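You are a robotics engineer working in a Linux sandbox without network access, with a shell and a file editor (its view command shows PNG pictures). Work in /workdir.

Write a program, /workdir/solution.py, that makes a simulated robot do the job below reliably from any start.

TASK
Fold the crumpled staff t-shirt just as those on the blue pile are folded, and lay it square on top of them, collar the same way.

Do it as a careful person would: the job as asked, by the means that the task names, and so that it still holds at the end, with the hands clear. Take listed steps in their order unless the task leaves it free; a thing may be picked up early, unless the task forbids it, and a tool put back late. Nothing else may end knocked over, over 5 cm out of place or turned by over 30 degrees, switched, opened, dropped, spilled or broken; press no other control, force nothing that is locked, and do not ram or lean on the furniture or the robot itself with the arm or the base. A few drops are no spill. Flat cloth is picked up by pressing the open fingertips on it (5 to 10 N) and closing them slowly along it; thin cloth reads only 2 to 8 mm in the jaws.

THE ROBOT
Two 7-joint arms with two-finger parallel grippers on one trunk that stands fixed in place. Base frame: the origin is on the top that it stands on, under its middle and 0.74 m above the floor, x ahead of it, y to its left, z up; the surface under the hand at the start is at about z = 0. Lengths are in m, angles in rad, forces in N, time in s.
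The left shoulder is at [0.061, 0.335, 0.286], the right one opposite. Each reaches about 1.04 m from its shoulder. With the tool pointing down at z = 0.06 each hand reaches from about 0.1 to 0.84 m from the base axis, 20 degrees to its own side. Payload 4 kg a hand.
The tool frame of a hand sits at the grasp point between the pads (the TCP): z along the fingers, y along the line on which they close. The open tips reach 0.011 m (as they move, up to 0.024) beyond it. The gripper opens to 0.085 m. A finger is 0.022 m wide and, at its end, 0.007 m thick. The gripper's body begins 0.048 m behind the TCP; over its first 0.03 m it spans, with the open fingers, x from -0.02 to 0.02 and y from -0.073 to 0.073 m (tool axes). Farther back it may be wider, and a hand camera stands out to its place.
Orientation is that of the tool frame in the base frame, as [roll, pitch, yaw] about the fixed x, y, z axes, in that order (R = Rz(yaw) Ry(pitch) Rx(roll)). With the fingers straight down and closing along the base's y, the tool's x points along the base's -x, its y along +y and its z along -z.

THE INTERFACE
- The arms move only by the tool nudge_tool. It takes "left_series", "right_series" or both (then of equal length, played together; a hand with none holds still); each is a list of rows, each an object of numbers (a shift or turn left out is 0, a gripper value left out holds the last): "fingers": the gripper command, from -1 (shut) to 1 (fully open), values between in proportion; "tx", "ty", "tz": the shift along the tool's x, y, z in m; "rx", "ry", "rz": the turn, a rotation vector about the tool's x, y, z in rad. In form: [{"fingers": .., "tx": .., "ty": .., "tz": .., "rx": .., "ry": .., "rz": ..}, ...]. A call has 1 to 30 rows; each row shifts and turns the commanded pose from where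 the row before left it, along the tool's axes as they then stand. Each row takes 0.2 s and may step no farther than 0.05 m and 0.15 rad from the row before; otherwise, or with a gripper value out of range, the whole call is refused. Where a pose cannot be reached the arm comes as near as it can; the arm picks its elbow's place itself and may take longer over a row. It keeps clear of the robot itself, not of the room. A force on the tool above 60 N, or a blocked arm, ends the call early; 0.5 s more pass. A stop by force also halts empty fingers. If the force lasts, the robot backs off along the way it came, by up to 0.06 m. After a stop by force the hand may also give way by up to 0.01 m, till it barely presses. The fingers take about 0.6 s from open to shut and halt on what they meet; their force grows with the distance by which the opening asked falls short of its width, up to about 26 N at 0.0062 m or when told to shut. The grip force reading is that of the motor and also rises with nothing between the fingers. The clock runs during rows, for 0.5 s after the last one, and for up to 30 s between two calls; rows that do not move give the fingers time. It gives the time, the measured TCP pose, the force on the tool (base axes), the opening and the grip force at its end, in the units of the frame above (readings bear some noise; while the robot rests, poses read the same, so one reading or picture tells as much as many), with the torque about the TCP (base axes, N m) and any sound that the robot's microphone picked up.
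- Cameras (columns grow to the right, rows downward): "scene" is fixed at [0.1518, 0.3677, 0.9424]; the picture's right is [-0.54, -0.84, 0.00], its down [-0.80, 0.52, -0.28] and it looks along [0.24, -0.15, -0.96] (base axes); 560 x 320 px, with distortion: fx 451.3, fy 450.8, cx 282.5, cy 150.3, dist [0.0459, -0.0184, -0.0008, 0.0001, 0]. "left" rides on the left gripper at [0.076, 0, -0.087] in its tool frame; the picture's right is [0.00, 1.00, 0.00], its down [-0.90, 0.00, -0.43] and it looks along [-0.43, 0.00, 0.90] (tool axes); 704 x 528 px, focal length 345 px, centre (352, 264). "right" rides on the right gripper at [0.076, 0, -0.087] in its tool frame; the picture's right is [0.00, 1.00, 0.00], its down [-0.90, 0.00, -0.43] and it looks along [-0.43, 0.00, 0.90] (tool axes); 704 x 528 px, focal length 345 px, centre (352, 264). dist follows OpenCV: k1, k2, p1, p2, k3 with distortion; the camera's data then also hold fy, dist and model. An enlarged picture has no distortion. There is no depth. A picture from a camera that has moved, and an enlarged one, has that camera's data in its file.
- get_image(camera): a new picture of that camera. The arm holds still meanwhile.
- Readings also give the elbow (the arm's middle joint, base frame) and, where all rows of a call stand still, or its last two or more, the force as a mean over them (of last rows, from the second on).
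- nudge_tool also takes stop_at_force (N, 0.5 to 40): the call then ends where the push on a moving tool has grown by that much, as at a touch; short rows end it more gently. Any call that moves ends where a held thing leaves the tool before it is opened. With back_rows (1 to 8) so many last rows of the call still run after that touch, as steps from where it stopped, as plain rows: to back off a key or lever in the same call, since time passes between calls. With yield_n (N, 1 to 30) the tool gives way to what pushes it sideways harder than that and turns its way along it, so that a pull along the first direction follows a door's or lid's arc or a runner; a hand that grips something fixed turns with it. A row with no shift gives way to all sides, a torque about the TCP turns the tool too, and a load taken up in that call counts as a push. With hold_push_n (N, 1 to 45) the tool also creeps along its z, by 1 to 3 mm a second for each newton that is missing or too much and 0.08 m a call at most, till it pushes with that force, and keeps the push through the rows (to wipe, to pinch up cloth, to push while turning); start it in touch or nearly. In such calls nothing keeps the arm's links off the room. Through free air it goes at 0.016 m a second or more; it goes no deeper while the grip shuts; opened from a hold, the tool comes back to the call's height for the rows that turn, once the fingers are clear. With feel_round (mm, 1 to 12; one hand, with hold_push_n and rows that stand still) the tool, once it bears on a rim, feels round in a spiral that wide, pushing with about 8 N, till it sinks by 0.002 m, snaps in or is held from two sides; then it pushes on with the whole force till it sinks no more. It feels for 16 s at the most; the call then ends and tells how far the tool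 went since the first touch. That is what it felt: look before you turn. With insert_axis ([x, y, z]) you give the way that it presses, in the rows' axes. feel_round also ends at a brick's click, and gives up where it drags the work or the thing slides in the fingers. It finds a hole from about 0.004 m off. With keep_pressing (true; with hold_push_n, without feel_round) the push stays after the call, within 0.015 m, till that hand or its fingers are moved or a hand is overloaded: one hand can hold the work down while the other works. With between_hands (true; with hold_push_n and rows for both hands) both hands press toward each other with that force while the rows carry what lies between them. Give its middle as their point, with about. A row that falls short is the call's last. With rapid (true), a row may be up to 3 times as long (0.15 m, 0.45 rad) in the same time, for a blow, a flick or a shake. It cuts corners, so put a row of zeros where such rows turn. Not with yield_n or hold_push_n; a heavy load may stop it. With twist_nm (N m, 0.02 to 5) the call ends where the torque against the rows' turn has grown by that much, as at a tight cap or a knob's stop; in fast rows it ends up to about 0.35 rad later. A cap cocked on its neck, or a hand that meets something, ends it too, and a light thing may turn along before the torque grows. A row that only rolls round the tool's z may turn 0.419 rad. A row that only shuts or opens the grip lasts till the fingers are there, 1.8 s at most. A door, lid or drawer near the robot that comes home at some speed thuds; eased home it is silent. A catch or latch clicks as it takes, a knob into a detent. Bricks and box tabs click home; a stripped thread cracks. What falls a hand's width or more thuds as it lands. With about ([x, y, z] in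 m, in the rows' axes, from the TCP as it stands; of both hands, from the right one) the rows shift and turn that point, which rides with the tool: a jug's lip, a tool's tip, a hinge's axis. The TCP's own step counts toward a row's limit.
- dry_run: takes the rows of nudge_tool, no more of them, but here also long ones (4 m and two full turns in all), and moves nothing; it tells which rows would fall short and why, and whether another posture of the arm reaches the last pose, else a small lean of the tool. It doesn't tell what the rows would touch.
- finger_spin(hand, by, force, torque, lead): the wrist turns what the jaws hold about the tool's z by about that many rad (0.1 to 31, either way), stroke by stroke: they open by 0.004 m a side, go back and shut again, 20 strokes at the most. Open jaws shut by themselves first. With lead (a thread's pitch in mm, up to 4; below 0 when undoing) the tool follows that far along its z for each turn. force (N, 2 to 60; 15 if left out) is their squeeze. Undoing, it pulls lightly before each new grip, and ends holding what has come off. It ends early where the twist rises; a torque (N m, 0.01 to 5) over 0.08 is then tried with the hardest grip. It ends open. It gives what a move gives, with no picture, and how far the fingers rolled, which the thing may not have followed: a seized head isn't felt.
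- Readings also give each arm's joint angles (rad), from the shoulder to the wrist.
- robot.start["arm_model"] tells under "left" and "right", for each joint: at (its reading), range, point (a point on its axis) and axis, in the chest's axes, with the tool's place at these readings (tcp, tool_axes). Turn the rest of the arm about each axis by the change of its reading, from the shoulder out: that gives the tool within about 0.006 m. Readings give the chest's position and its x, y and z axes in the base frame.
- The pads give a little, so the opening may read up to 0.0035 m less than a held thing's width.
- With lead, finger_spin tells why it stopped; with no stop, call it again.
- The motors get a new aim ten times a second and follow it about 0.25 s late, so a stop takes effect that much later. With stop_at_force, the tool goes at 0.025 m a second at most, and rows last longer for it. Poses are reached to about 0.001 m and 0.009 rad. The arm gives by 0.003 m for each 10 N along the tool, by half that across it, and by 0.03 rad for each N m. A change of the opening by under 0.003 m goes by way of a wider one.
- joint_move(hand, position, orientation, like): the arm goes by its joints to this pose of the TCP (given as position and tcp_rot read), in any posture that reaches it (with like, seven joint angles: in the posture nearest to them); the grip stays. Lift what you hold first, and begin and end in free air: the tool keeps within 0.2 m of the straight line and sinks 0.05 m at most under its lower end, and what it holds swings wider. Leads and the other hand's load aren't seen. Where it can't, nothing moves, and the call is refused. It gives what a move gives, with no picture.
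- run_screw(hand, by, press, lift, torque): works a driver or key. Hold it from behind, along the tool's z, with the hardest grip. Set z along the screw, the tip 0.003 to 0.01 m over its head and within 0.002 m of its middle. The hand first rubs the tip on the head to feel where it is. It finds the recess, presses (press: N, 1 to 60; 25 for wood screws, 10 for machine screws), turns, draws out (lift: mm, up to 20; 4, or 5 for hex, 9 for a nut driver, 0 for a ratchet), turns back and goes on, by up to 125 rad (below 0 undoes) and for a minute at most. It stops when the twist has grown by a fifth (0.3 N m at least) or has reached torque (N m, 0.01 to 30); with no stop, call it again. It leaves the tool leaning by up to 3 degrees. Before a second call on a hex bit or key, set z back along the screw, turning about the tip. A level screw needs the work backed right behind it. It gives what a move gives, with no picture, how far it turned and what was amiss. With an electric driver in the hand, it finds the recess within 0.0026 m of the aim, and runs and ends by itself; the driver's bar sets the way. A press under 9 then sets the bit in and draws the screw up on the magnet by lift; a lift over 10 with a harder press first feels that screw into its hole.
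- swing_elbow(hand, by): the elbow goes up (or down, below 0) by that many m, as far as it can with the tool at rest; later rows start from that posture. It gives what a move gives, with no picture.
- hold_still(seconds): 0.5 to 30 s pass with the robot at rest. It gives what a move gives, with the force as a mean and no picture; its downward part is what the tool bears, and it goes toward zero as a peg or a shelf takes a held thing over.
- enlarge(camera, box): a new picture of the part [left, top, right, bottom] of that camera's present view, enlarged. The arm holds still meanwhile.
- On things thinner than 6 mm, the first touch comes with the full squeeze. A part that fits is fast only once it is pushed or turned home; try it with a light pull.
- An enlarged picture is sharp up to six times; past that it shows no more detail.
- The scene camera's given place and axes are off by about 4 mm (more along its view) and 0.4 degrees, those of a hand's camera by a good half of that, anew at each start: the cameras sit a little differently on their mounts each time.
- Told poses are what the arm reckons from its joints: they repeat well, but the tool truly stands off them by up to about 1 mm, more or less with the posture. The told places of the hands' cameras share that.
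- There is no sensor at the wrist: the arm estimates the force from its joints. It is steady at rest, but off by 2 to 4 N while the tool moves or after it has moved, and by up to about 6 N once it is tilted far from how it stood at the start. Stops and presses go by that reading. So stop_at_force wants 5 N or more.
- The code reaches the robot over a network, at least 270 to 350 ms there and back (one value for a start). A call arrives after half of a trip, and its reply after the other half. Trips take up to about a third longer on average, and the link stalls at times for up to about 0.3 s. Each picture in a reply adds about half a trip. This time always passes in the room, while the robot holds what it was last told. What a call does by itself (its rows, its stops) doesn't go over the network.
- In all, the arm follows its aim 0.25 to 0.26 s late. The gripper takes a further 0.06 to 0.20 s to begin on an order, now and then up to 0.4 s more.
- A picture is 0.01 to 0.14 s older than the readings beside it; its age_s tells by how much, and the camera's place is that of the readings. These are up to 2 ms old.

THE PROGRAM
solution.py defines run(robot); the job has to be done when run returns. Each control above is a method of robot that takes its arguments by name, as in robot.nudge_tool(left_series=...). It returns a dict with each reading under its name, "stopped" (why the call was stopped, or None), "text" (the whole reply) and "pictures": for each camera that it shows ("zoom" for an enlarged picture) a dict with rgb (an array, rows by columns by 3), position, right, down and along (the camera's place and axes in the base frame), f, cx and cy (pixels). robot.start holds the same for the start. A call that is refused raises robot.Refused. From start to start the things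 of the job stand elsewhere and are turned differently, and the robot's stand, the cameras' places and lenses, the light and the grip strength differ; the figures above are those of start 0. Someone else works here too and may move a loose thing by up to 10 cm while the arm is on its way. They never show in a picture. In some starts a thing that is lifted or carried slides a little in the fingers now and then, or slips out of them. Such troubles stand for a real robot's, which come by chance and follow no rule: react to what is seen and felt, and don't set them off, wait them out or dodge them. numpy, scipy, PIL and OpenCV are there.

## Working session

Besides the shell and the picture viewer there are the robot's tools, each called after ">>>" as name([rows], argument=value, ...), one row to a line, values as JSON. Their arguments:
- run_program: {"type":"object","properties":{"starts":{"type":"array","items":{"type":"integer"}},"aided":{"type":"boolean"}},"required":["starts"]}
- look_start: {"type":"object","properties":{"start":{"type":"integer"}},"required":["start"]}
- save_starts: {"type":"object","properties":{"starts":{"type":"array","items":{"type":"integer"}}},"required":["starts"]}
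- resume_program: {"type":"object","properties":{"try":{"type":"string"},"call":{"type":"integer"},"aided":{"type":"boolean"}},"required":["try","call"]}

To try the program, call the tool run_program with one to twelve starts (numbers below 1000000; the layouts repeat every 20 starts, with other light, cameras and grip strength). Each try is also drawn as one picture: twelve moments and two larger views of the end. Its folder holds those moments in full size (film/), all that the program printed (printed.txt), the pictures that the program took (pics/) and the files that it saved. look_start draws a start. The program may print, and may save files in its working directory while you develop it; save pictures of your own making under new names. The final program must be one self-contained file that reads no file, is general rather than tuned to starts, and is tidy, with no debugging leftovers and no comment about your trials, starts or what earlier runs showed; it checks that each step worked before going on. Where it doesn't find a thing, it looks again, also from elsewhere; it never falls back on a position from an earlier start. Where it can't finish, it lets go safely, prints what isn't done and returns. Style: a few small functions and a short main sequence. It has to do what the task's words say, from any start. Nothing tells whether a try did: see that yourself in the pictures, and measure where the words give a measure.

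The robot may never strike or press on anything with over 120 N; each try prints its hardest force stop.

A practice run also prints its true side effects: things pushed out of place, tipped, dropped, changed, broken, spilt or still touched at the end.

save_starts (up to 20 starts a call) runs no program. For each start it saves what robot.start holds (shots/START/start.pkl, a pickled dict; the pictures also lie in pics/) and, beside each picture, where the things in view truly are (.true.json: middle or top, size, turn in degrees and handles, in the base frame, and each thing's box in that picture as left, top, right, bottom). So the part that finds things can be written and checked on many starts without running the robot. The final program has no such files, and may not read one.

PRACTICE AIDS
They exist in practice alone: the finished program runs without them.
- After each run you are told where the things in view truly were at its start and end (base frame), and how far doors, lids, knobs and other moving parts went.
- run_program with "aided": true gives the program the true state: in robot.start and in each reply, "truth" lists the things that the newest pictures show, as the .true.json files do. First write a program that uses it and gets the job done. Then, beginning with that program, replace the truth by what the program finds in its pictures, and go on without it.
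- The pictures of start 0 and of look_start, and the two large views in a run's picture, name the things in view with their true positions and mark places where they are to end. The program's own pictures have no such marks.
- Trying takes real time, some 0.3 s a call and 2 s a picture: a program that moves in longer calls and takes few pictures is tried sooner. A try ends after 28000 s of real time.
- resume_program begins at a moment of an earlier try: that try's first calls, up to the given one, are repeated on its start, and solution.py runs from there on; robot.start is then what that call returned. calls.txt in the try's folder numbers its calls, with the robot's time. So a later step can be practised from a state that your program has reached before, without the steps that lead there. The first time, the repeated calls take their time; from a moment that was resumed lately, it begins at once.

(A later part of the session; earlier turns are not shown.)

View /workdir/dev/o1.png

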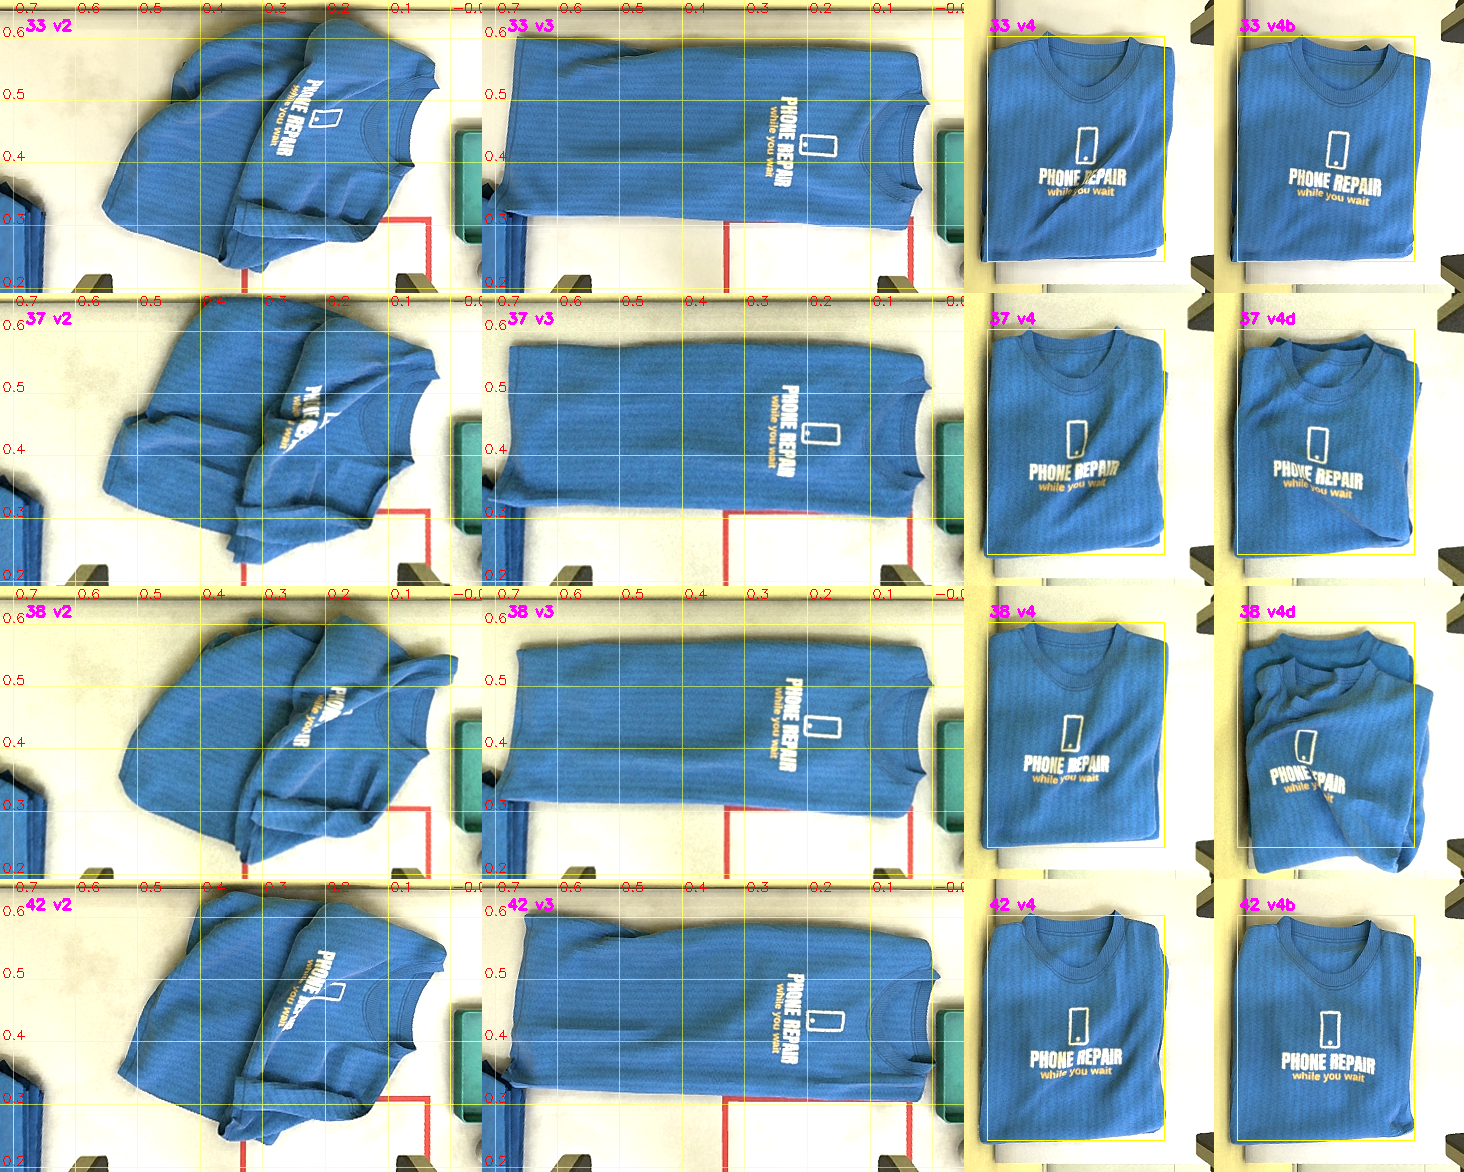

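View /workdir/dev/o2.png

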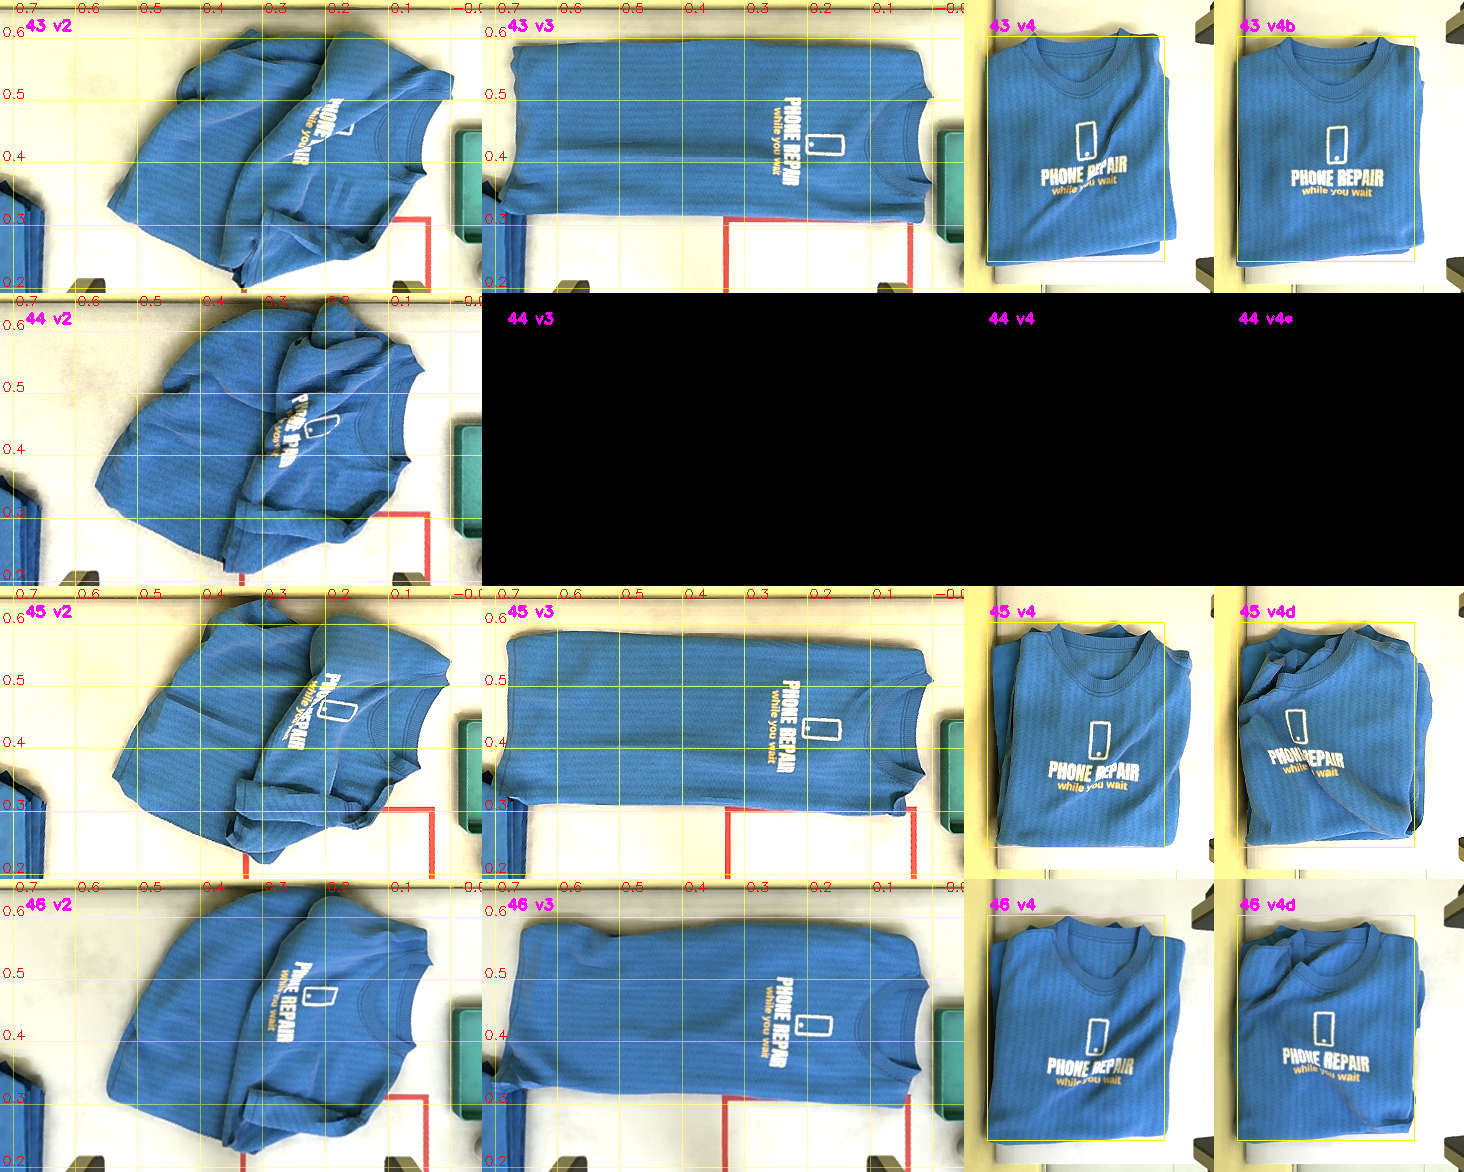

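View /workdir/dev/o.png

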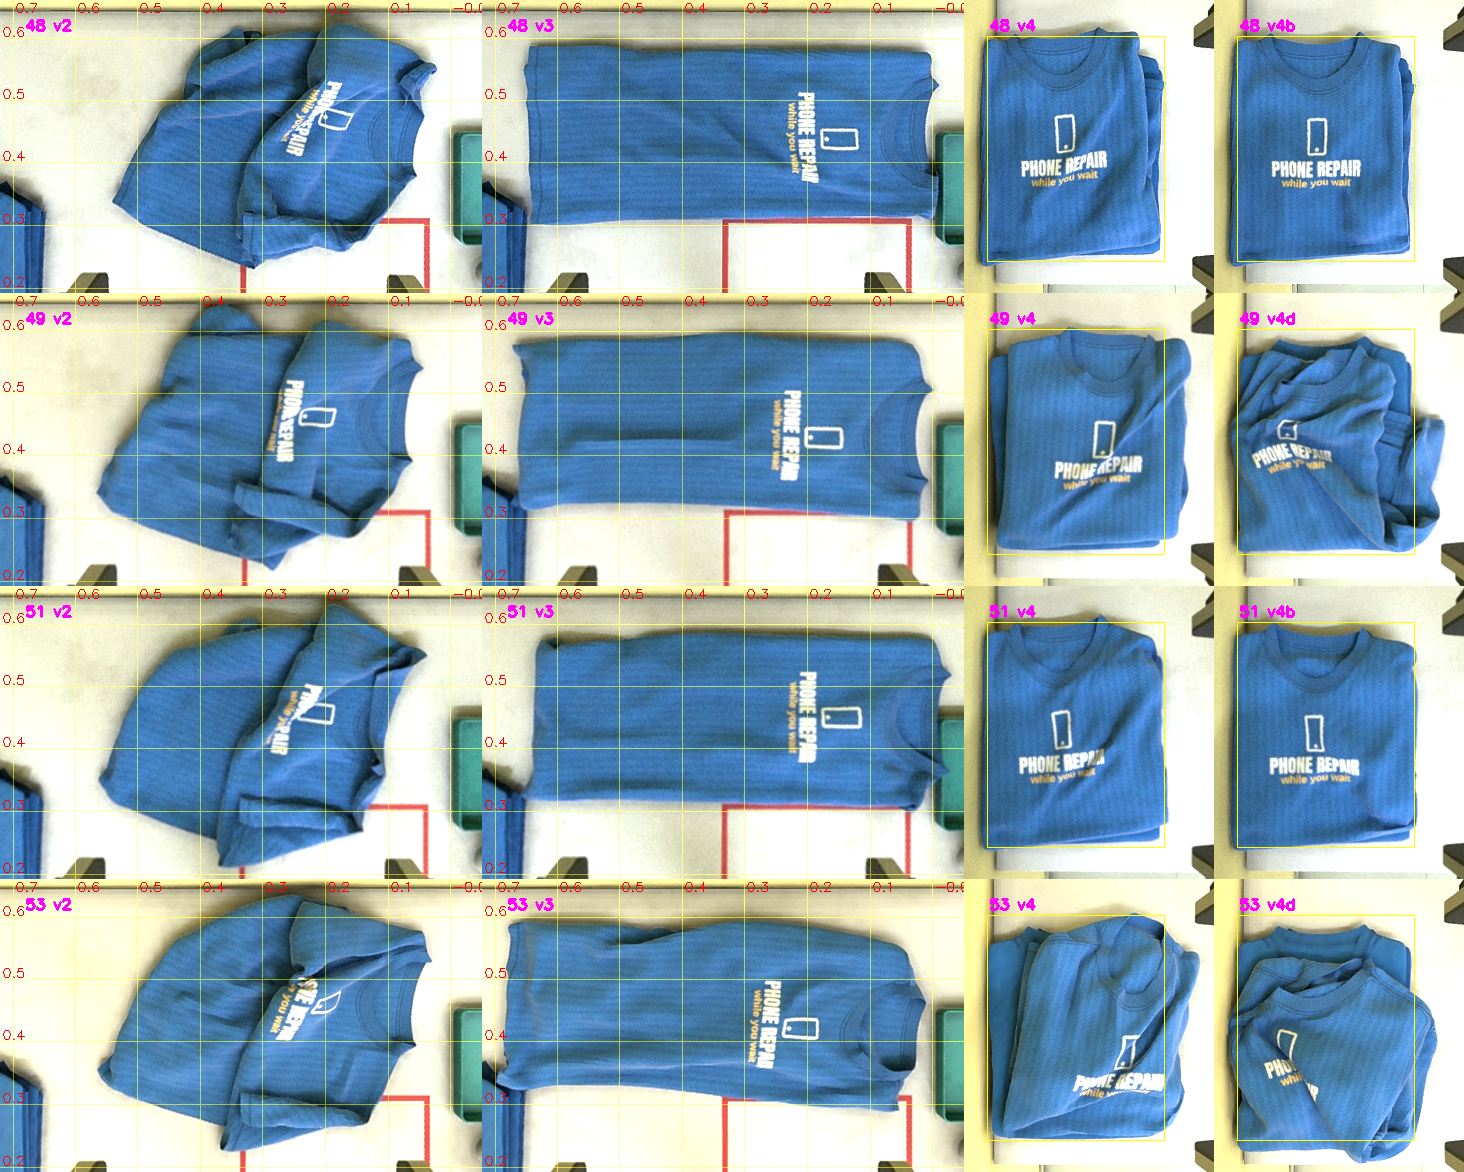

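```bash
cd /workdir/dev && cat final.py
```

```text
"""Fold the crumpled staff t-shirt like those on the blue pile and lay it square on top of them.

The shirt is pulled round by a shoulder, turned face up, hung from one side and laid down so that
both sides fold under, folded across, drawn onto the pile and pulled square. Lengths are in m;
angles are in degrees, and a heading is an angle about the base's z, counted from its x.
"""
from collections import namedtuple

import cv2
import numpy as np
from scipy import ndimage
from scipy.spatial.transform import Rotation

BOTH = ('left', 'right')
SHOULDER = {'left': np.array([0.061, 0.335, 0.286]), 'right': np.array([0.061, -0.335, 0.286])}
HAND_CAMERA = np.array([0.076, 0, -0.087])
WALLS = np.array([0.645, 0.945])
CELL = 0.002                # step of outlines and of maps of the table
NECK_WIDTH = 0.152          # between the tips of the collar
SIDE_LENGTH = 0.6           # at least, between the grips on shoulder and hem
STRIP_X, STRIP_Y = 0.32, 0.02   # where the near shoulder of the folded strip is laid
GRIP_MARGIN = 0.025
K = dict(slack=0.0, bias=0.018, bow=0.045, zd=0.062, a=42, s=0.008, short=0.018, gap=0.031, ur=0.04, dr2=0.018, wl=-0.02, wr=-0.007, seam=0.066, hem=0.095, close=0, ul=0.125, dl=0.005, stop=0)

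Pile = namedtuple('Pile', 'origin heading length width top logo pattern')
Top = namedtuple('Top', 'fold corner aside overhang ridge')


class Setback(Exception):
    """A step did not work out."""


# Geometry

def way(heading):
    return np.array([np.cos(np.radians(heading)), np.sin(np.radians(heading))])


def heading_of(v):
    return float(np.degrees(np.arctan2(v[1], v[0])))


def turned(heading):
    return np.column_stack([way(heading), way(heading + 90)])


def nearest_turn(heading, to, period=180):
    return (heading - to + period / 2) % period - period / 2 + to


def at_height(point, z):
    return np.array([point[0], point[1], z], float)


def distance(a, b):
    return np.linalg.norm(np.subtract(a, b), axis=-1)


def cross(a, b):
    return a[..., 0] * b[..., 1] - a[..., 1] * b[..., 0]


def on_pile(pile, u, v):
    """The point u from the pile's folded edge toward its collar and v to the left of its middle."""
    return pile.origin + np.stack([u, v], -1) @ turned(pile.heading).T


def tool(camera, tilt=0.0, toward=None):
    """Fingers down with the camera toward a heading, the tips then tilted toward it or another."""
    axis = at_height(way((camera if toward is None else toward) - 90), 0)
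    down = Rotation.from_euler('xz', [180, camera], degrees=True)
    return (Rotation.from_rotvec(np.radians(tilt) * axis) * down).as_matrix()


def upright(hand, point, camera, least=0):
    """The least tilted tool that reaches a point of the table with its camera clear of the walls."""
    tcp = at_height(point, 0.03)
    for tilt in range(least, 55, 2):
        pose = tool(camera, tilt)
        clear = ((tcp + pose @ HAND_CAMERA)[:2] < WALLS - 0.036).all()
        if clear and distance(tcp - 0.31 * pose[:, 2], SHOULDER[hand]) < 0.715:
            return pose
    raise Setback('the place to take hold of is out of reach')


def touch_height(pose):
    """Height of the TCP over a surface that the fingertips touch."""
    return 0.003 - 0.0235 * pose[2, 2] + 0.011 * abs(pose[2, 0])


PARK = ((0.46, -0.08, 0.3), tool(35))
TABLE_VIEWS = [((0.48, 0.32, 0.46), tool(0, 3)), ((0.48, 0.44, 0.44), tool(0, 3)), ((0.44, 0.24, 0.4), tool(0, 12))]


# Pictures

def project(picture, points, z):
    d = np.concatenate([points, np.full(points.shape[:-1] + (1,), z)], -1) - picture['position']
    flat = np.stack([d @ picture['right'], d @ picture['down']], -1) / np.maximum(d @ picture['along'], 1e-6)[..., None]
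    return (flat * picture['f'] + [picture['cx'] - 0.5, picture['cy'] - 0.5]).astype(np.float32)


def to_table(picture, pixels, z):
    flat = (pixels + 0.5 - [picture['cx'], picture['cy']]) / picture['f']
    rays = picture['along'] + flat[:, :1] * picture['right'] + flat[:, 1:] * picture['down']
    return (picture['position'] + rays * (z - picture['position'][2]) / np.minimum(rays[:, 2:], -1e-6))[:, :2]


def grid(origin, heading, us, vs):
    return origin + np.stack(np.meshgrid(us, vs, indexing='ij'), -1) @ turned(heading).T


def square(centre, heading, half):
    ticks = np.arange(-round(half / CELL), round(half / CELL) + 1) * CELL
    return grid(centre, heading, ticks, ticks)


def sample(picture, image, points, z):
    """The values that an image of the picture's size has at points of the plane z."""
    return cv2.remap(image.astype(np.float32), project(picture, points, z), None, cv2.INTER_LINEAR)


def colours(picture):
    """Red, green and blue, each relative to the pale table."""
    rgb = cv2.GaussianBlur(picture['rgb'].astype(np.float32), (0, 0), 0.8) + 1
    top, low = rgb.max(2), rgb.min(2)
    pale = (top - low < 0.3 * top) & (top > np.median(top)) & (top < 250)
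    white = np.median(rgb[pale], axis=0) if pale.sum() > 500 else top.max()
    return np.moveaxis(rgb / white, 2, 0)


def blue_mask(picture):
    r, g, b = colours(picture)
    blue = ((b - r) / (r + g + b + 0.05) > 0.14) & (b - g > 0.25 * (b - r))
    return cv2.morphologyEx(blue.astype(np.uint8), cv2.MORPH_OPEN, np.ones((2, 2), np.uint8))


def contours(mask):
    found = cv2.findContours(mask, cv2.RETR_EXTERNAL, cv2.CHAIN_APPROX_NONE)[0]
    return [c for c in found if cv2.contourArea(c) > 1500]


def cloth_mask(picture):
    """The blue cloth together with what is printed on it."""
    blue = blue_mask(picture)
    return cv2.drawContours(np.zeros_like(blue), contours(blue), -1, 1, -1)


def ink_image(picture):
    """How much print each pixel shows, from 0 to 1."""
    r, _, b = colours(picture)
    cloth = cv2.erode(cloth_mask(picture), np.ones((7, 7), np.uint8)) > 0
    if not cloth.any():
        return np.zeros_like(r)
    plain = np.median((r / b)[cloth])
    return np.clip((r / b - plain - 0.12) / (0.75 - plain), 0, 1) * (cloth & (r > 1.3 * np.median(r[cloth])))


def ink_map(picture, points, z):
    return cv2.GaussianBlur(sample(picture, ink_image(picture), points, z), (0, 0), 2.0)


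def find_logo(picture, z, pattern, centre, half):
    """Place and heading of the chest print near a point, and how well it matches, from 0 to 1."""
    points = square(centre, 0, half)
    ink, size = ink_map(picture, points, z), len(pattern)

    def match(heading):
        turn = cv2.getRotationMatrix2D((size // 2, size // 2), float(heading), 1)
        score = cv2.matchTemplate(ink, cv2.warpAffine(pattern, turn, pattern.shape), cv2.TM_CCORR)
        return score.max(), heading, np.unravel_index(score.argmax(), score.shape)

    rough = max(match(heading) for heading in range(-180, 180, 6))[1]
    score, heading, (i, j) = max(match(rough + d) for d in np.arange(-4, 4.1, 0.5))
    norm = np.linalg.norm(ink[i:i + size, j:j + size]) * np.linalg.norm(pattern) + 1e-6
    return points[i + size // 2, j + size // 2], heading, score / norm


# Outlines

def area(outline):
    return cross(outline, np.roll(outline, -1, 0)).sum() / 2


def outlines(picture, z, without=None):
    """Evenly spaced, anticlockwise outlines of the blue things on the plane z, leaving out a pile."""
    mask = blue_mask(picture)
    if without:
        box = on_pile(without, np.array([-0.03, -0.03, 1, 1]) * without.length, np.array([-1, 1, 1, -1]) * 0.53 * without.width)
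        pixels = np.vstack([project(picture, box, height) for height in (0, without.top)])
        cv2.fillConvexPoly(mask, cv2.convexHull(pixels.clip(-5000, 5000).astype(np.int32)), 0)
    found = []
    for contour in contours(mask):
        line = to_table(picture, ndimage.gaussian_filter1d(contour[:, 0].astype(float), 1.0, axis=0, mode='wrap'), z)
        if np.abs(line).max() < 2:
            line = np.vstack([line, line[:1]])[::1 if area(line) > 0 else -1]
            run = np.r_[0, np.cumsum(distance(line[1:], line[:-1]))]
            found.append(np.column_stack([np.interp(np.arange(0, run[-1], CELL), run, axis) for axis in line.T]))
    return found


def shirt_outline(picture, pile, z=0.008):
    found = outlines(picture, z, pile)
    if not found or max(map(area, found)) < 0.04:
        raise Setback('the shirt is not in view')
    return max(found, key=area)


def turning(outline, span=7):
    back, ahead = outline - np.roll(outline, span, 0), np.roll(outline, -span, 0) - outline
    return np.degrees(np.arctan2(cross(back, ahead), (back * ahead).sum(1)))


def corners(outline, least=35):
    turn = turning(outline)
    return np.flatnonzero((turn > least) & (turn == ndimage.maximum_filter1d(turn, 15, mode='wrap')))


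def inward(outline, k, span=8):
    return way(heading_of(outline[(k + span) % len(outline)] - outline[k - span]) + 90)


def walk(outline, k, sense, reach, sharp=90):
    """The index that lies `reach` from k along an outline, or a sharp corner before that."""
    turn, n = turning(outline, 6), len(outline)
    for step in range(1, n):
        m = (k + sense * step) % n
        if distance(outline[m], outline[k]) >= reach or (step > 12 and turn[m] > max(sharp, turn[(m + sense) % n])):
            break
    return m


def neck_misfit(outline, i, j):
    """How unlike a neckline the outline is between two corners."""
    arc = outline[np.arange(i, i + (j - i) % len(outline) + 1) % len(outline)]
    chord = distance(arc[0], arc[-1])
    if not (0.11 < chord < 0.19 and len(arc) < 110):
        return np.inf
    along = (arc[-1] - arc[0]) / chord
    t, depth = (arc - arc[0]) @ along / chord, cross(along, arc - arc[0])
    bow = np.clip(4 * t * (1 - t), 0, None) ** 0.8
    sag = bow @ depth / (bow @ bow)
    blunt = np.clip(70 - turning(outline)[[i, j]], 0, None) / 20
    return ((chord - NECK_WIDTH) / 0.015) ** 2 + ((sag - 0.023) / 0.008) ** 2 + np.mean((depth - sag * bow) ** 2) / 0.002 ** 2 + blunt @ blunt


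def find_neck(picture, pile):
    """The shirt's outline and the indices of the two tips of its collar."""
    outline = shirt_outline(picture, pile)
    tips = corners(outline)
    misfit, i, j = min(((neck_misfit(outline, i, j), i, j) for i in tips for j in tips), default=(np.inf, 0, 0))
    log('neck', misfit, outline[i], outline[j])
    if misfit > 15:
        raise Setback('the collar is not in view')
    return outline, i, j


# Motion

class Arms:
    """Moves the hands through poses given in the base frame."""

    def __init__(self, robot):
        self.robot, self.place, self.pose = robot, {}, {}
        self.note(robot.start, BOTH)

    def note(self, reply, hands):
        self.reply = reply
        for hand in hands:
            self.place[hand] = np.array(reply[hand + '_position'], float)
            self.pose[hand] = Rotation.from_euler('xyz', reply[hand + '_tcp_rot']).as_matrix()

    def holds(self, hand):
        return 0.0007 < self.reply[hand + '_opening'] < 0.015

    def check_hold(self, hands):
        for hand in hands:
            if not self.holds(hand):
                raise Setback(f'the shirt slipped out of the {hand} hand')

    def rows(self, hand, steps):
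        place, pose, rows = self.place[hand], self.pose[hand], []
        for to, turn, *fingers in steps:
            values = [*pose.T @ (to - place), *Rotation.from_matrix(pose.T @ turn).as_rotvec(), *fingers]
            rows.append(dict(zip(('tx', 'ty', 'tz', 'rx', 'ry', 'rz', 'fingers'), map(float, values))))
            place, pose = to, turn
        return rows

    def play(self, steps, **options):
        n = len(next(iter(steps.values())))
        for part in np.array_split(range(n), -(-n // 18)):
            series = {hand + '_series': self.rows(hand, [steps[hand][i] for i in part]) for hand in steps}
            self.note(self.robot.nudge_tool(**series, **options), steps)
            if self.reply['stopped']:
                raise Setback(self.reply['stopped'])

    def move(self, stride=0.045, **routes):
        """Takes each hand, in step with the other, through its (place, pose[, fingers]) waypoints."""
        steps = {hand: [(self.place[hand], self.pose[hand])] for hand in routes}
        for goals in zip(*routes.values()):
            legs = [(np.subtract(goal[0], steps[hand][-1][0]), Rotation.from_matrix(goal[1] @ steps[hand][-1][1].T).as_rotvec())
                    for hand, goal in zip(routes, goals)]
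            n = int(np.ceil(max(max(1, np.linalg.norm(shift) / stride, np.linalg.norm(turn) / 0.14) for shift, turn in legs)))
            for hand, goal, (shift, turn) in zip(routes, goals, legs):
                place, pose = steps[hand][-1][:2]
                steps[hand] += [(place + shift * k / n, Rotation.from_rotvec(turn * k / n).as_matrix() @ pose, *goal[2:]) for k in range(1, n + 1)]
        self.play({hand: steps[hand][1:] for hand in routes})

    def carry(self, pairs, stride=0.045):
        """Moves both hands, with the cloth in them, through pairs of waypoints."""
        left, right = zip(*pairs)
        self.move(stride, left=left, right=right)
        self.check_hold(BOTH)

    def off(self, hand, shift, *fingers):
        """The waypoint that lies `shift` from where a hand is now."""
        return (self.place[hand] + shift, self.pose[hand], *fingers)

    def repose(self, hand, place, pose):
        """Goes to a pose by the joints, ending with the elbow up and the wrist untwisted."""
        wrist = place - 0.31 * pose[:, 2] - SHOULDER[hand]
        like = [float(np.arctan2(wrist[1], wrist[0])) * (-1 if hand == 'left' else 1), 0.3, 0, 1.6, 0, 1.2, 0]
        orientation = Rotation.from_matrix(pose).as_euler('xyz').tolist()
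        self.note(self.robot.joint_move(hand=hand, position=list(place), orientation=orientation, like=like), [hand])

    def picture(self, hand='left'):
        return self.robot.get_image(camera=hand)['pictures'][hand]


def look(arms, views, find, *args):
    """Looks from one view after another until `find` makes out what it is after."""
    for place, pose in views:
        routes = {'left': [arms.off('left', [0, 0, 0.06 * (arms.place['left'][2] < 0.25)]), (place, pose, 1)]}
        if distance(arms.place['right'], PARK[0]) > 0.02:
            routes['right'] = [arms.off('right', [0, 0, 0.06]), PARK]
        arms.move(**routes)
        arms.seen = arms.picture()
        try:
            return find(arms.seen, *args)
        except Setback as setback:
            trouble = setback
    raise trouble


def has_moved(before, now, point, z):
    """Whether the cloth round a point lies otherwise in one picture than in another."""
    points = square(point, 0, 0.06)
    clear = [sample(p, colours(p).max(0) > 0.25, points, z) > 0.99 for p in (before, now)]
    cloth = [sample(p, cloth_mask(p), points, z)[clear[0] & clear[1]] > 0.5 for p in (before, now)]
    log('moved', len(cloth[0]), np.mean(cloth[0] != cloth[1]))
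    return len(cloth[0]) > 500 and np.mean(cloth[0] != cloth[1]) > 0.35


def pinch(arms, floor=0.0, **grips):
    """Pinches up the cloth at each hand's (point, pose, way further in); an empty hand tries further in."""
< truncated lines 357-405 >
...rint of the pile, from two pictures taken over it."""
    points = square(centre, 0, 0.14)
    low, high = (middle_of_ink(picture, points, z) - middle_of_ink(other, points, z) for z in (0.02, 0.06))
    top = 0.02 + 0.04 * (low @ (low - high)) / ((low - high) @ (low - high))
    outline = min(outlines(picture, top), key=lambda line: distance(line.mean(0), centre))
    middle, size, heading = cv2.minAreaRect(outline.astype(np.float32))
    heading += 90 * (size[1] > size[0])
    local = (outline - middle) @ turned(heading)
    end = max(size) / 2 - 0.01
    if np.ptp(local[local[:, 0] > end, 1]) > np.ptp(local[local[:, 0] < -end, 1]):
        heading += 180
    heading = nearest_turn(heading, 0, 360)
    log('pile', top, middle, size, heading)
    if not (0.01 < top < 0.15 and area(outline) > 0.85 * size[0] * size[1]):
        raise Setback('the pile is not clearly in view')
    logo = middle_of_ink(picture, points, top)
    pattern = ink_map(picture, square(logo, heading, 0.1), top)
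    return Pile(middle - way(heading) * max(size) / 2, heading, max(size), min(size), top, logo, pattern)


def find_pile_again(picture, pile):
    logo, heading, match = find_logo(picture, pile.top, pile.pattern, pile.logo, 0.24)
    log('again', logo, heading, match)
    if match < 0.8:
        raise Setback('the pile is not in view')
    return pile._replace(origin=logo + turned(heading - pile.heading) @ (pile.origin - pile.logo), heading=heading, logo=logo)


def pile_views(pile):
    return views_over(on_pile(pile, pile.length / 2, 0))


def survey_pile(arms):
    arms.repose('right', *PARK)
    arms.repose('left', *TABLE_VIEWS[1])
    centre = look(arms, TABLE_VIEWS[1::-1], spot_pile)
    log('spot', centre)
    over, beside = views_over(centre)
    other = look(arms, [beside], dict)
    return look(arms, [over], measure_pile, other, centre)


# The steps of the job

def bring_round(arms, pile):
    """Draws the shirt by its far shoulder until the collar lies where both hands reach it."""
    arms.repose('left', *TABLE_VIEWS[1])
    outline, i, j = look(arms, TABLE_VIEWS[1:] + TABLE_VIEWS[:1], find_neck, pile)
    heading = heading_of(outline[i] - outline[j]) + 26
    point = outline[walk(outline, i, -1, 0.07, 45)] + turned(heading) @ [-0.022, -0.008]
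    pose, end = upright('left', point, heading, 16), upright('left', (0.55, 0), heading - 50, 10)
    pinch(arms, left=(point, pose, -way(heading)))
    arms.move(0.035, left=[(at_height(point - 0.012, 0.08), pose), ((0.55, 0.05, 0.06), end), ((0.55, 0.03, touch_height(end) + 0.006), end)])
    arms.check_hold(['left'])
    arms.move(left=[arms.off('left', 0, -0.2)])


def turn_over(arms, pile):
    """Lifts the shirt by its shoulders and lays it down face up; returns where the near collar tip should lie."""
    outline, i, j = look(arms, TABLE_VIEWS, find_neck, pile)
    k = walk(outline, j, 1, K['ul'], 80)
    left, left_heading = outline[k] + K['dl'] * inward(outline, k), heading_of(-inward(outline, k, 12))
    right_heading = heading_of(outline[j] - outline[i]) - 115
    right = outline[i] + turned(right_heading) @ [-K['dr2'], -K['ur']]
    pinch(arms, left=(left, upright('left', left, left_heading), -way(left_heading)),
          right=(right, upright('right', right, right_heading), -way(right_heading)))
    span = distance(left, right) - K['slack']

    def pair(point, heading, z, left_tilt, right_tilt, rise=0.015):
        return (at_height(point + span * way(heading + 90), z), tool(heading, left_tilt)), (at_height(point, z + rise), tool(heading, right_tilt))

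    arms.carry([pair(right - [0.02, 0], 5, 0.12, 15, 15, 0.005), pair((0.52, 0.15), 15, 0.4, 25, 45)])
    arms.carry([pair((0.55, 0.25), 25, 0.69, 40, 85), pair((0.58, 0.35), 42, 0.7, 38, 90)])
    arms.carry([pair((0.58, 0.35), 45, 0.66, 32, 88), pair((0.55, 0.14), 58, 0.42, 15, 75), pair((0.575, 0.26), 58, 0.25, -5, 65, 0.01)], 0.04)
    arms.carry([pair((0.574, 0.17), 66, 0.15, 12, 62, 0), pair((0.573, 0.09), 74, 0.045, 40, 60, 0), pair((0.572, 0.06), 74, 0.031, 45, 58, 0)], 0.04)
    tip = arms.place['left'][:2] + (K['ul'] + 0.003) * way(-44)
    back = at_height(-0.03 * way(72), 0.005)
    arms.move(**{hand: [arms.off(hand, 0, -0.1), arms.off(hand, back, -0.1), (arms.place[hand] + back + [0, 0, 0.09], pose)]
                 for hand, pose in (('left', tool(40, 10)), ('right', tool(60, 40)))})
    return tip


def find_tip(picture, pile, expected):
    """The outline of the shirt lying face up and the index of its near collar tip, or None if that is rolled in."""
    outline = shirt_outline(picture, pile)
    match = find_logo(picture, 0.012, pile.pattern, outline.mean(0), 0.25)
    log('logo', match)
    if match[2] < 0.5:
        raise Setback('the front of the shirt is not in view')
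    tips = [k for k in corners(outline, 50) if distance(outline[k], expected) < 0.055]
    log('tips', expected, [(outline[k], turning(outline)[k]) for k in tips])
    return outline, min(tips, key=lambda k: distance(outline[k], expected), default=None)


def draw_taut(arms):
    """Draws the left hand away from the right until the cloth between them pulls; returns how far apart they are."""
    for _ in range(4):
        if arms.reply['right_force'][1] - arms.reply['left_force'][1] > 5.5:
            break
        arms.move(left=[arms.off('left', [0, 0.01, 0])])
        log('   T', arms.reply['right_force'][1], arms.reply['left_force'][1])
    return arms.place['left'][1] - arms.place['right'][1]


def fold_sides(arms, pile, expected):
    """Hangs the shirt from its near fold line and lays it down so that both sides fold under."""
    outline, tip = look(arms, TABLE_VIEWS, find_tip, pile, expected)
    if K['stop']: log('s3', outline[tip or 0], expected); raise SystemExit
    if tip is None:
        tip = distance(outline, expected).argmin()
    seam = outline[walk(outline, tip, -1, K['seam'])]
    down = heading_of(way(heading_of(seam - outline[tip]) - 68) + way(75))
    k = walk(outline, np.argmax(outline @ way(115)), -1, K['hem'])
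    shoulder, hem = seam + 0.02 * way(down), outline[k] + 0.022 * inward(outline, k)
    log('s3', outline[tip], shoulder, down, hem)
    if hem[0] > 0.57 or hem[1] - shoulder[1] < 0.2:
        raise Setback('the hem is not in view')
    arms.repose('right', *PARK)
    pinch(arms, left=(hem, tool(nearest_turn(heading_of(inward(outline, k, 12)), 60)), inward(outline, k)),
          right=(shoulder, tool(nearest_turn(down, 70)), way(down)))

    def pair(span, left, right, left_tilt, right_tilt, toward):
        return ((left[0], STRIP_Y + span, left[1]), tool(90, left_tilt, 0)), ((right[0], STRIP_Y, right[1]), tool(90, right_tilt, toward))

    arms.carry([[arms.off(hand, [0, 0, 0.06]) for hand in BOTH], pair(0.55, (0.42, 0.3), (0.42, 0.3), 15, 20, 40), pair(SIDE_LENGTH, (0.42, 0.57), (0.42, 0.57), 32, 45, 40)])
    span, x, h, wl, wr = draw_taut(arms), STRIP_X, STRIP_X + K['bias'], pile.width + K['wl'], pile.width + K['wr']
    arms.carry([pair(span, (h + 0.045, wl + 0.265), (x + 0.06, wr + 0.265), 28, 40, 40), pair(span, (h + wl - 0.02, wl), (x + wr - 0.02, wr), 35, 35, 20)], 0.035)
    arms.carry([pair(span, (h + 0.02, 0.075), (x + 0.02, 0.055), 25, 25, 0), pair(span, (h, 0.065), (x, 0.045), 25, 25, 0)], 0.035)
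    arms.move(**{hand: [arms.off(hand, 0, -0.4), arms.off(hand, [-0.02, 0, 0.03], -0.4)] for hand in BOTH})


def find_fold_line(picture, pile):
    """The two ends of the line along which the strip is to be folded across."""
    outline = shirt_outline(picture, pile, 0.012)
    y = outline[:, 1].min() + pile.length + K['s']
    across = outline[abs(outline[:, 1] - y) < 0.03, 0]
    log('strip', y, across.min(), across.max(), find_logo(picture, 0.015, pile.pattern, np.array([across.mean(), y - 0.15]), 0.2))
    if len(across) == 0 or abs(np.ptp(across) - pile.width + 0.02) > 0.05:
        raise Setback('the sides are not folded under')
    return np.array([across.min(), y]), np.array([across.max(), y])


def fold_onto_pile(arms, pile):
    """Lifts the strip at its fold line so that the hem folds under, and draws it onto the pile."""
    near, far = look(arms, TABLE_VIEWS, find_fold_line, pile)
    (x, y), far = near + [GRIP_MARGIN, 0], far - [GRIP_MARGIN, 0]
    span, tilt = far[0] - x, 20 + 400 * max(0, far[0] - 0.56)
    arms.repose('right', *PARK)
    arms.repose('left', (0.48, 0.4, 0.35), tool(0, 10))
    pinch(arms, 0.004, left=(far, tool(0, tilt), way(180)), right=(np.array([x, y]), upright('right', (x, y), 30, 10), way(0)))

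    def pair(point, heading, z):
        left = tool(heading, tilt + 3 - min(heading, 40) / 4, heading - np.interp(point[1], [0.1, 0.4], [30, 0]))
        right = tool(max(heading, 15), np.interp(point[1], [0.28, 0.4, 0.56], [15, 22, 50]), min(75 + 0.6 * heading, 92))
        return (at_height(point + span * way(heading), z), left), (at_height(point, z), right)

    arms.carry([pair((x, y - 0.03), 0, 0.07), pair((x, y - 0.16), 0, 0.225), pair((x, y - 0.25), 0, 0.225)], 0.035)
    arms.carry([pair((x, 0.28), 0, 0.225), pair((x, 0.38), 0, 0.225), pair((x, 0.55), 0, 0.085)], 0.035)
    arms.carry([pair((x - 0.06, 0.55), 12, 0.085), pair((0.228, 0.55), 36, 0.085), pair((0.225, 0.55), K['a'], 0.085)], 0.025)
    arms.move(right=[arms.off('right', 0, -0.4), arms.off('right', [0, 0, 0.02] - 0.05 * arms.pose['right'][:, 2], -0.3),
                     ((0.35, 0.42, 0.15), tool(60, 35, 90), 1), ((0.44, 0.2, 0.3), tool(50, 20)), PARK])
    start, goal = arms.place['left'][:2], on_pile(pile, K['short'], pile.width / 2 - K['gap'])
    bow = K['bow'] * way(heading_of(goal - start) - 90)
    arms.move(0.025, left=[(at_height(start + f * (goal - start) + 4 * f * (1 - f) * bow, pile.top + K['zd']), tool(K['a'] + (90 - K['a']) * f, 15 + 31 * f * f, K['a'] + (100 - K['a']) * f))
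                           for f in np.linspace(0, 1, 8)[1:]])
    arms.check_hold(['left'])
    arms.move(left=[arms.off('left', 0, -0.5), arms.off('left', [0, 0, 0.02] - 0.05 * arms.pose['left'][:, 2], -0.3),
                    (at_height(on_pile(pile, 0.09, 0), pile.top + 0.18), tool(90, 15), 1)])


def folded_edge(picture, pile, v):
    """How far inside the pile's folded edge that of the shirt on top of it lies, at v from the middle."""
    us, z = np.arange(-0.06, 0.085, 0.001), pile.top + 0.01
    points = grid(pile.origin, pile.heading, us, v + np.arange(-0.03, 0.03, 0.001))
    depth = np.cumsum(sample(picture, cloth_mask(picture), points, z) > 0.5, 0)
    outer = us[np.argmax(depth > 0, 0)].mean()
    plain = (depth > 4) & (sample(picture, ndimage.maximum_filter(ink_image(picture), 9), points, z) < 0.1)
    step = ndimage.gaussian_filter(np.log(sample(picture, picture['rgb'][..., 1:].sum(2), points, z) + 10), (0.8, 2), order=(1, 0)) * plain
    step = np.clip(step - ndimage.median_filter(step, (15, 1)), -0.01, 0.02)
    rows, columns = np.indices(step.shape)
    lines = np.max([ndimage.map_coordinates(step, [rows + slope * (columns - columns.mean()), columns], order=1).mean(1) for slope in np.arange(-0.35, 0.15, 0.02)], 0)
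    sharp = np.flatnonzero((lines > 0.0135) & (lines == ndimage.maximum_filter1d(lines, 9)))
    log('edge', v, outer, us[sharp], lines[sharp], lines.max())
    return us[sharp[0]] if len(sharp) and outer > -0.008 else outer


def ridge(picture, pile):
    """How strongly the top of the pile is streaked from its far folded corner to its near shoulder."""
    points, z = grid(pile.origin, pile.heading, np.arange(0.04, 0.25, CELL), np.arange(-0.11, 0.11, CELL)), pile.top + 0.02
    plain = sample(picture, ndimage.maximum_filter(ink_image(picture), 9), points, z) < 0.03
    light = np.log(sample(picture, colours(picture)[2], points, z) + 0.02)
    du, dv = np.gradient(ndimage.gaussian_filter(light * plain, 1.5) / (ndimage.gaussian_filter(plain * 1.0, 1.5) + 1e-4))
    return 1e4 * np.mean((du * dv)[ndimage.minimum_filter(plain, 5)])


def measure_top(picture, pile):
    """How the shirt lies on the pile."""
    outline = min(outlines(picture, pile.top + 0.01), key=lambda line: distance(line.mean(0), pile.logo))
    u, v = ((outline - pile.origin) @ turned(pile.heading)).T
    fold = folded_edge(picture, pile, 0.05 - pile.width / 2)
    side = [v[abs(u - fold - along) < 0.01].min(initial=0) for along in np.arange(0.03, 0.3, 0.02)]
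    overhang = max(-u.min(), u.max() - pile.length, -v.min() - pile.width / 2)
    logo = find_logo(picture, pile.top + 0.02, pile.pattern, pile.logo, 0.2)
    top = Top(fold, side[0], -np.median(side[6:]) - pile.width / 2, overhang, ridge(picture, pile))
    log('top', np.array(top), 'over', -u.min(), u.max() - pile.length, -v.min() - pile.width / 2, v.max() - pile.width / 2, logo[0] - pile.logo, logo[1:])
    return top


def draw_along(arms, pile, pose, place, shift):
    """Pinches the shirt on the pile at a place and draws it along, both in the pile's axes."""
    point = on_pile(pile, *place)
    pinch(arms, pile.top + 0.011, left=(point, pose, way(heading_of(pile.logo - point))))
    arms.move(0.01, left=[arms.off('left', [0, 0, 0.012]), arms.off('left', at_height(turned(pile.heading) @ shift, 0.012))])
    arms.move(left=[arms.off('left', 0, -0.5), arms.off('left', [0, 0, 0.02] - 0.03 * pose[:, 2], -0.4)])


def square_up(arms, pile):
    """Pulls the shirt into line with the pile, which also draws out the ridge left by the move."""
    for pulls in range(4):
        top = look(arms, pile_views(pile), measure_top, pile)
        if pulls == 3:
            break
        if top.aside > 0.016:
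            draw_along(arms, pile, tool(120, 32), (top.fold + 0.22, pile.width / 2 - 0.048 - top.aside), (0, top.aside - 0.004))
        elif top.fold < -0.018:
            draw_along(arms, pile, tool(90, 15), (top.fold + 0.25, 0), (-top.fold, 0))
        elif top.fold > 0.016 or (top.ridge > 2.5 and top.fold > -0.004):
            place = (top.fold + 0.028, max(top.corner + 0.028, 0.02 - pile.width / 2))
            draw_along(arms, pile, tool(90, 15, 135), place, (-np.clip(top.fold - 0.003, 0.01, 0.06), 0))
        else:
            break


def persist(arms, step, *args):
    """Does a step, and after a setback lets go and does it again from a new look."""
    for _ in range(3):
        try:
            return step(arms, *args)
        except (Setback, arms.robot.Refused) as setback:
            trouble = f"{step.__name__.replace('_', ' ')}: {setback}"
            log('SETBACK', trouble)
            let_go(arms)
    raise Setback(trouble)


def run(robot):
    arms = Arms(robot)
    try:
        pile = persist(arms, survey_pile)
        persist(arms, bring_round, pile)
        tip = persist(arms, turn_over, pile)
        persist(arms, fold_sides, pile, tip)
        pile = persist(arms, look, pile_views(pile), find_pile_again, pile)
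        persist(arms, fold_onto_pile, pile)
        persist(arms, square_up, pile)
    except Setback as setback:
        print(f'Not done: the shirt does not lie neatly folded on the pile ({setback}).')
```

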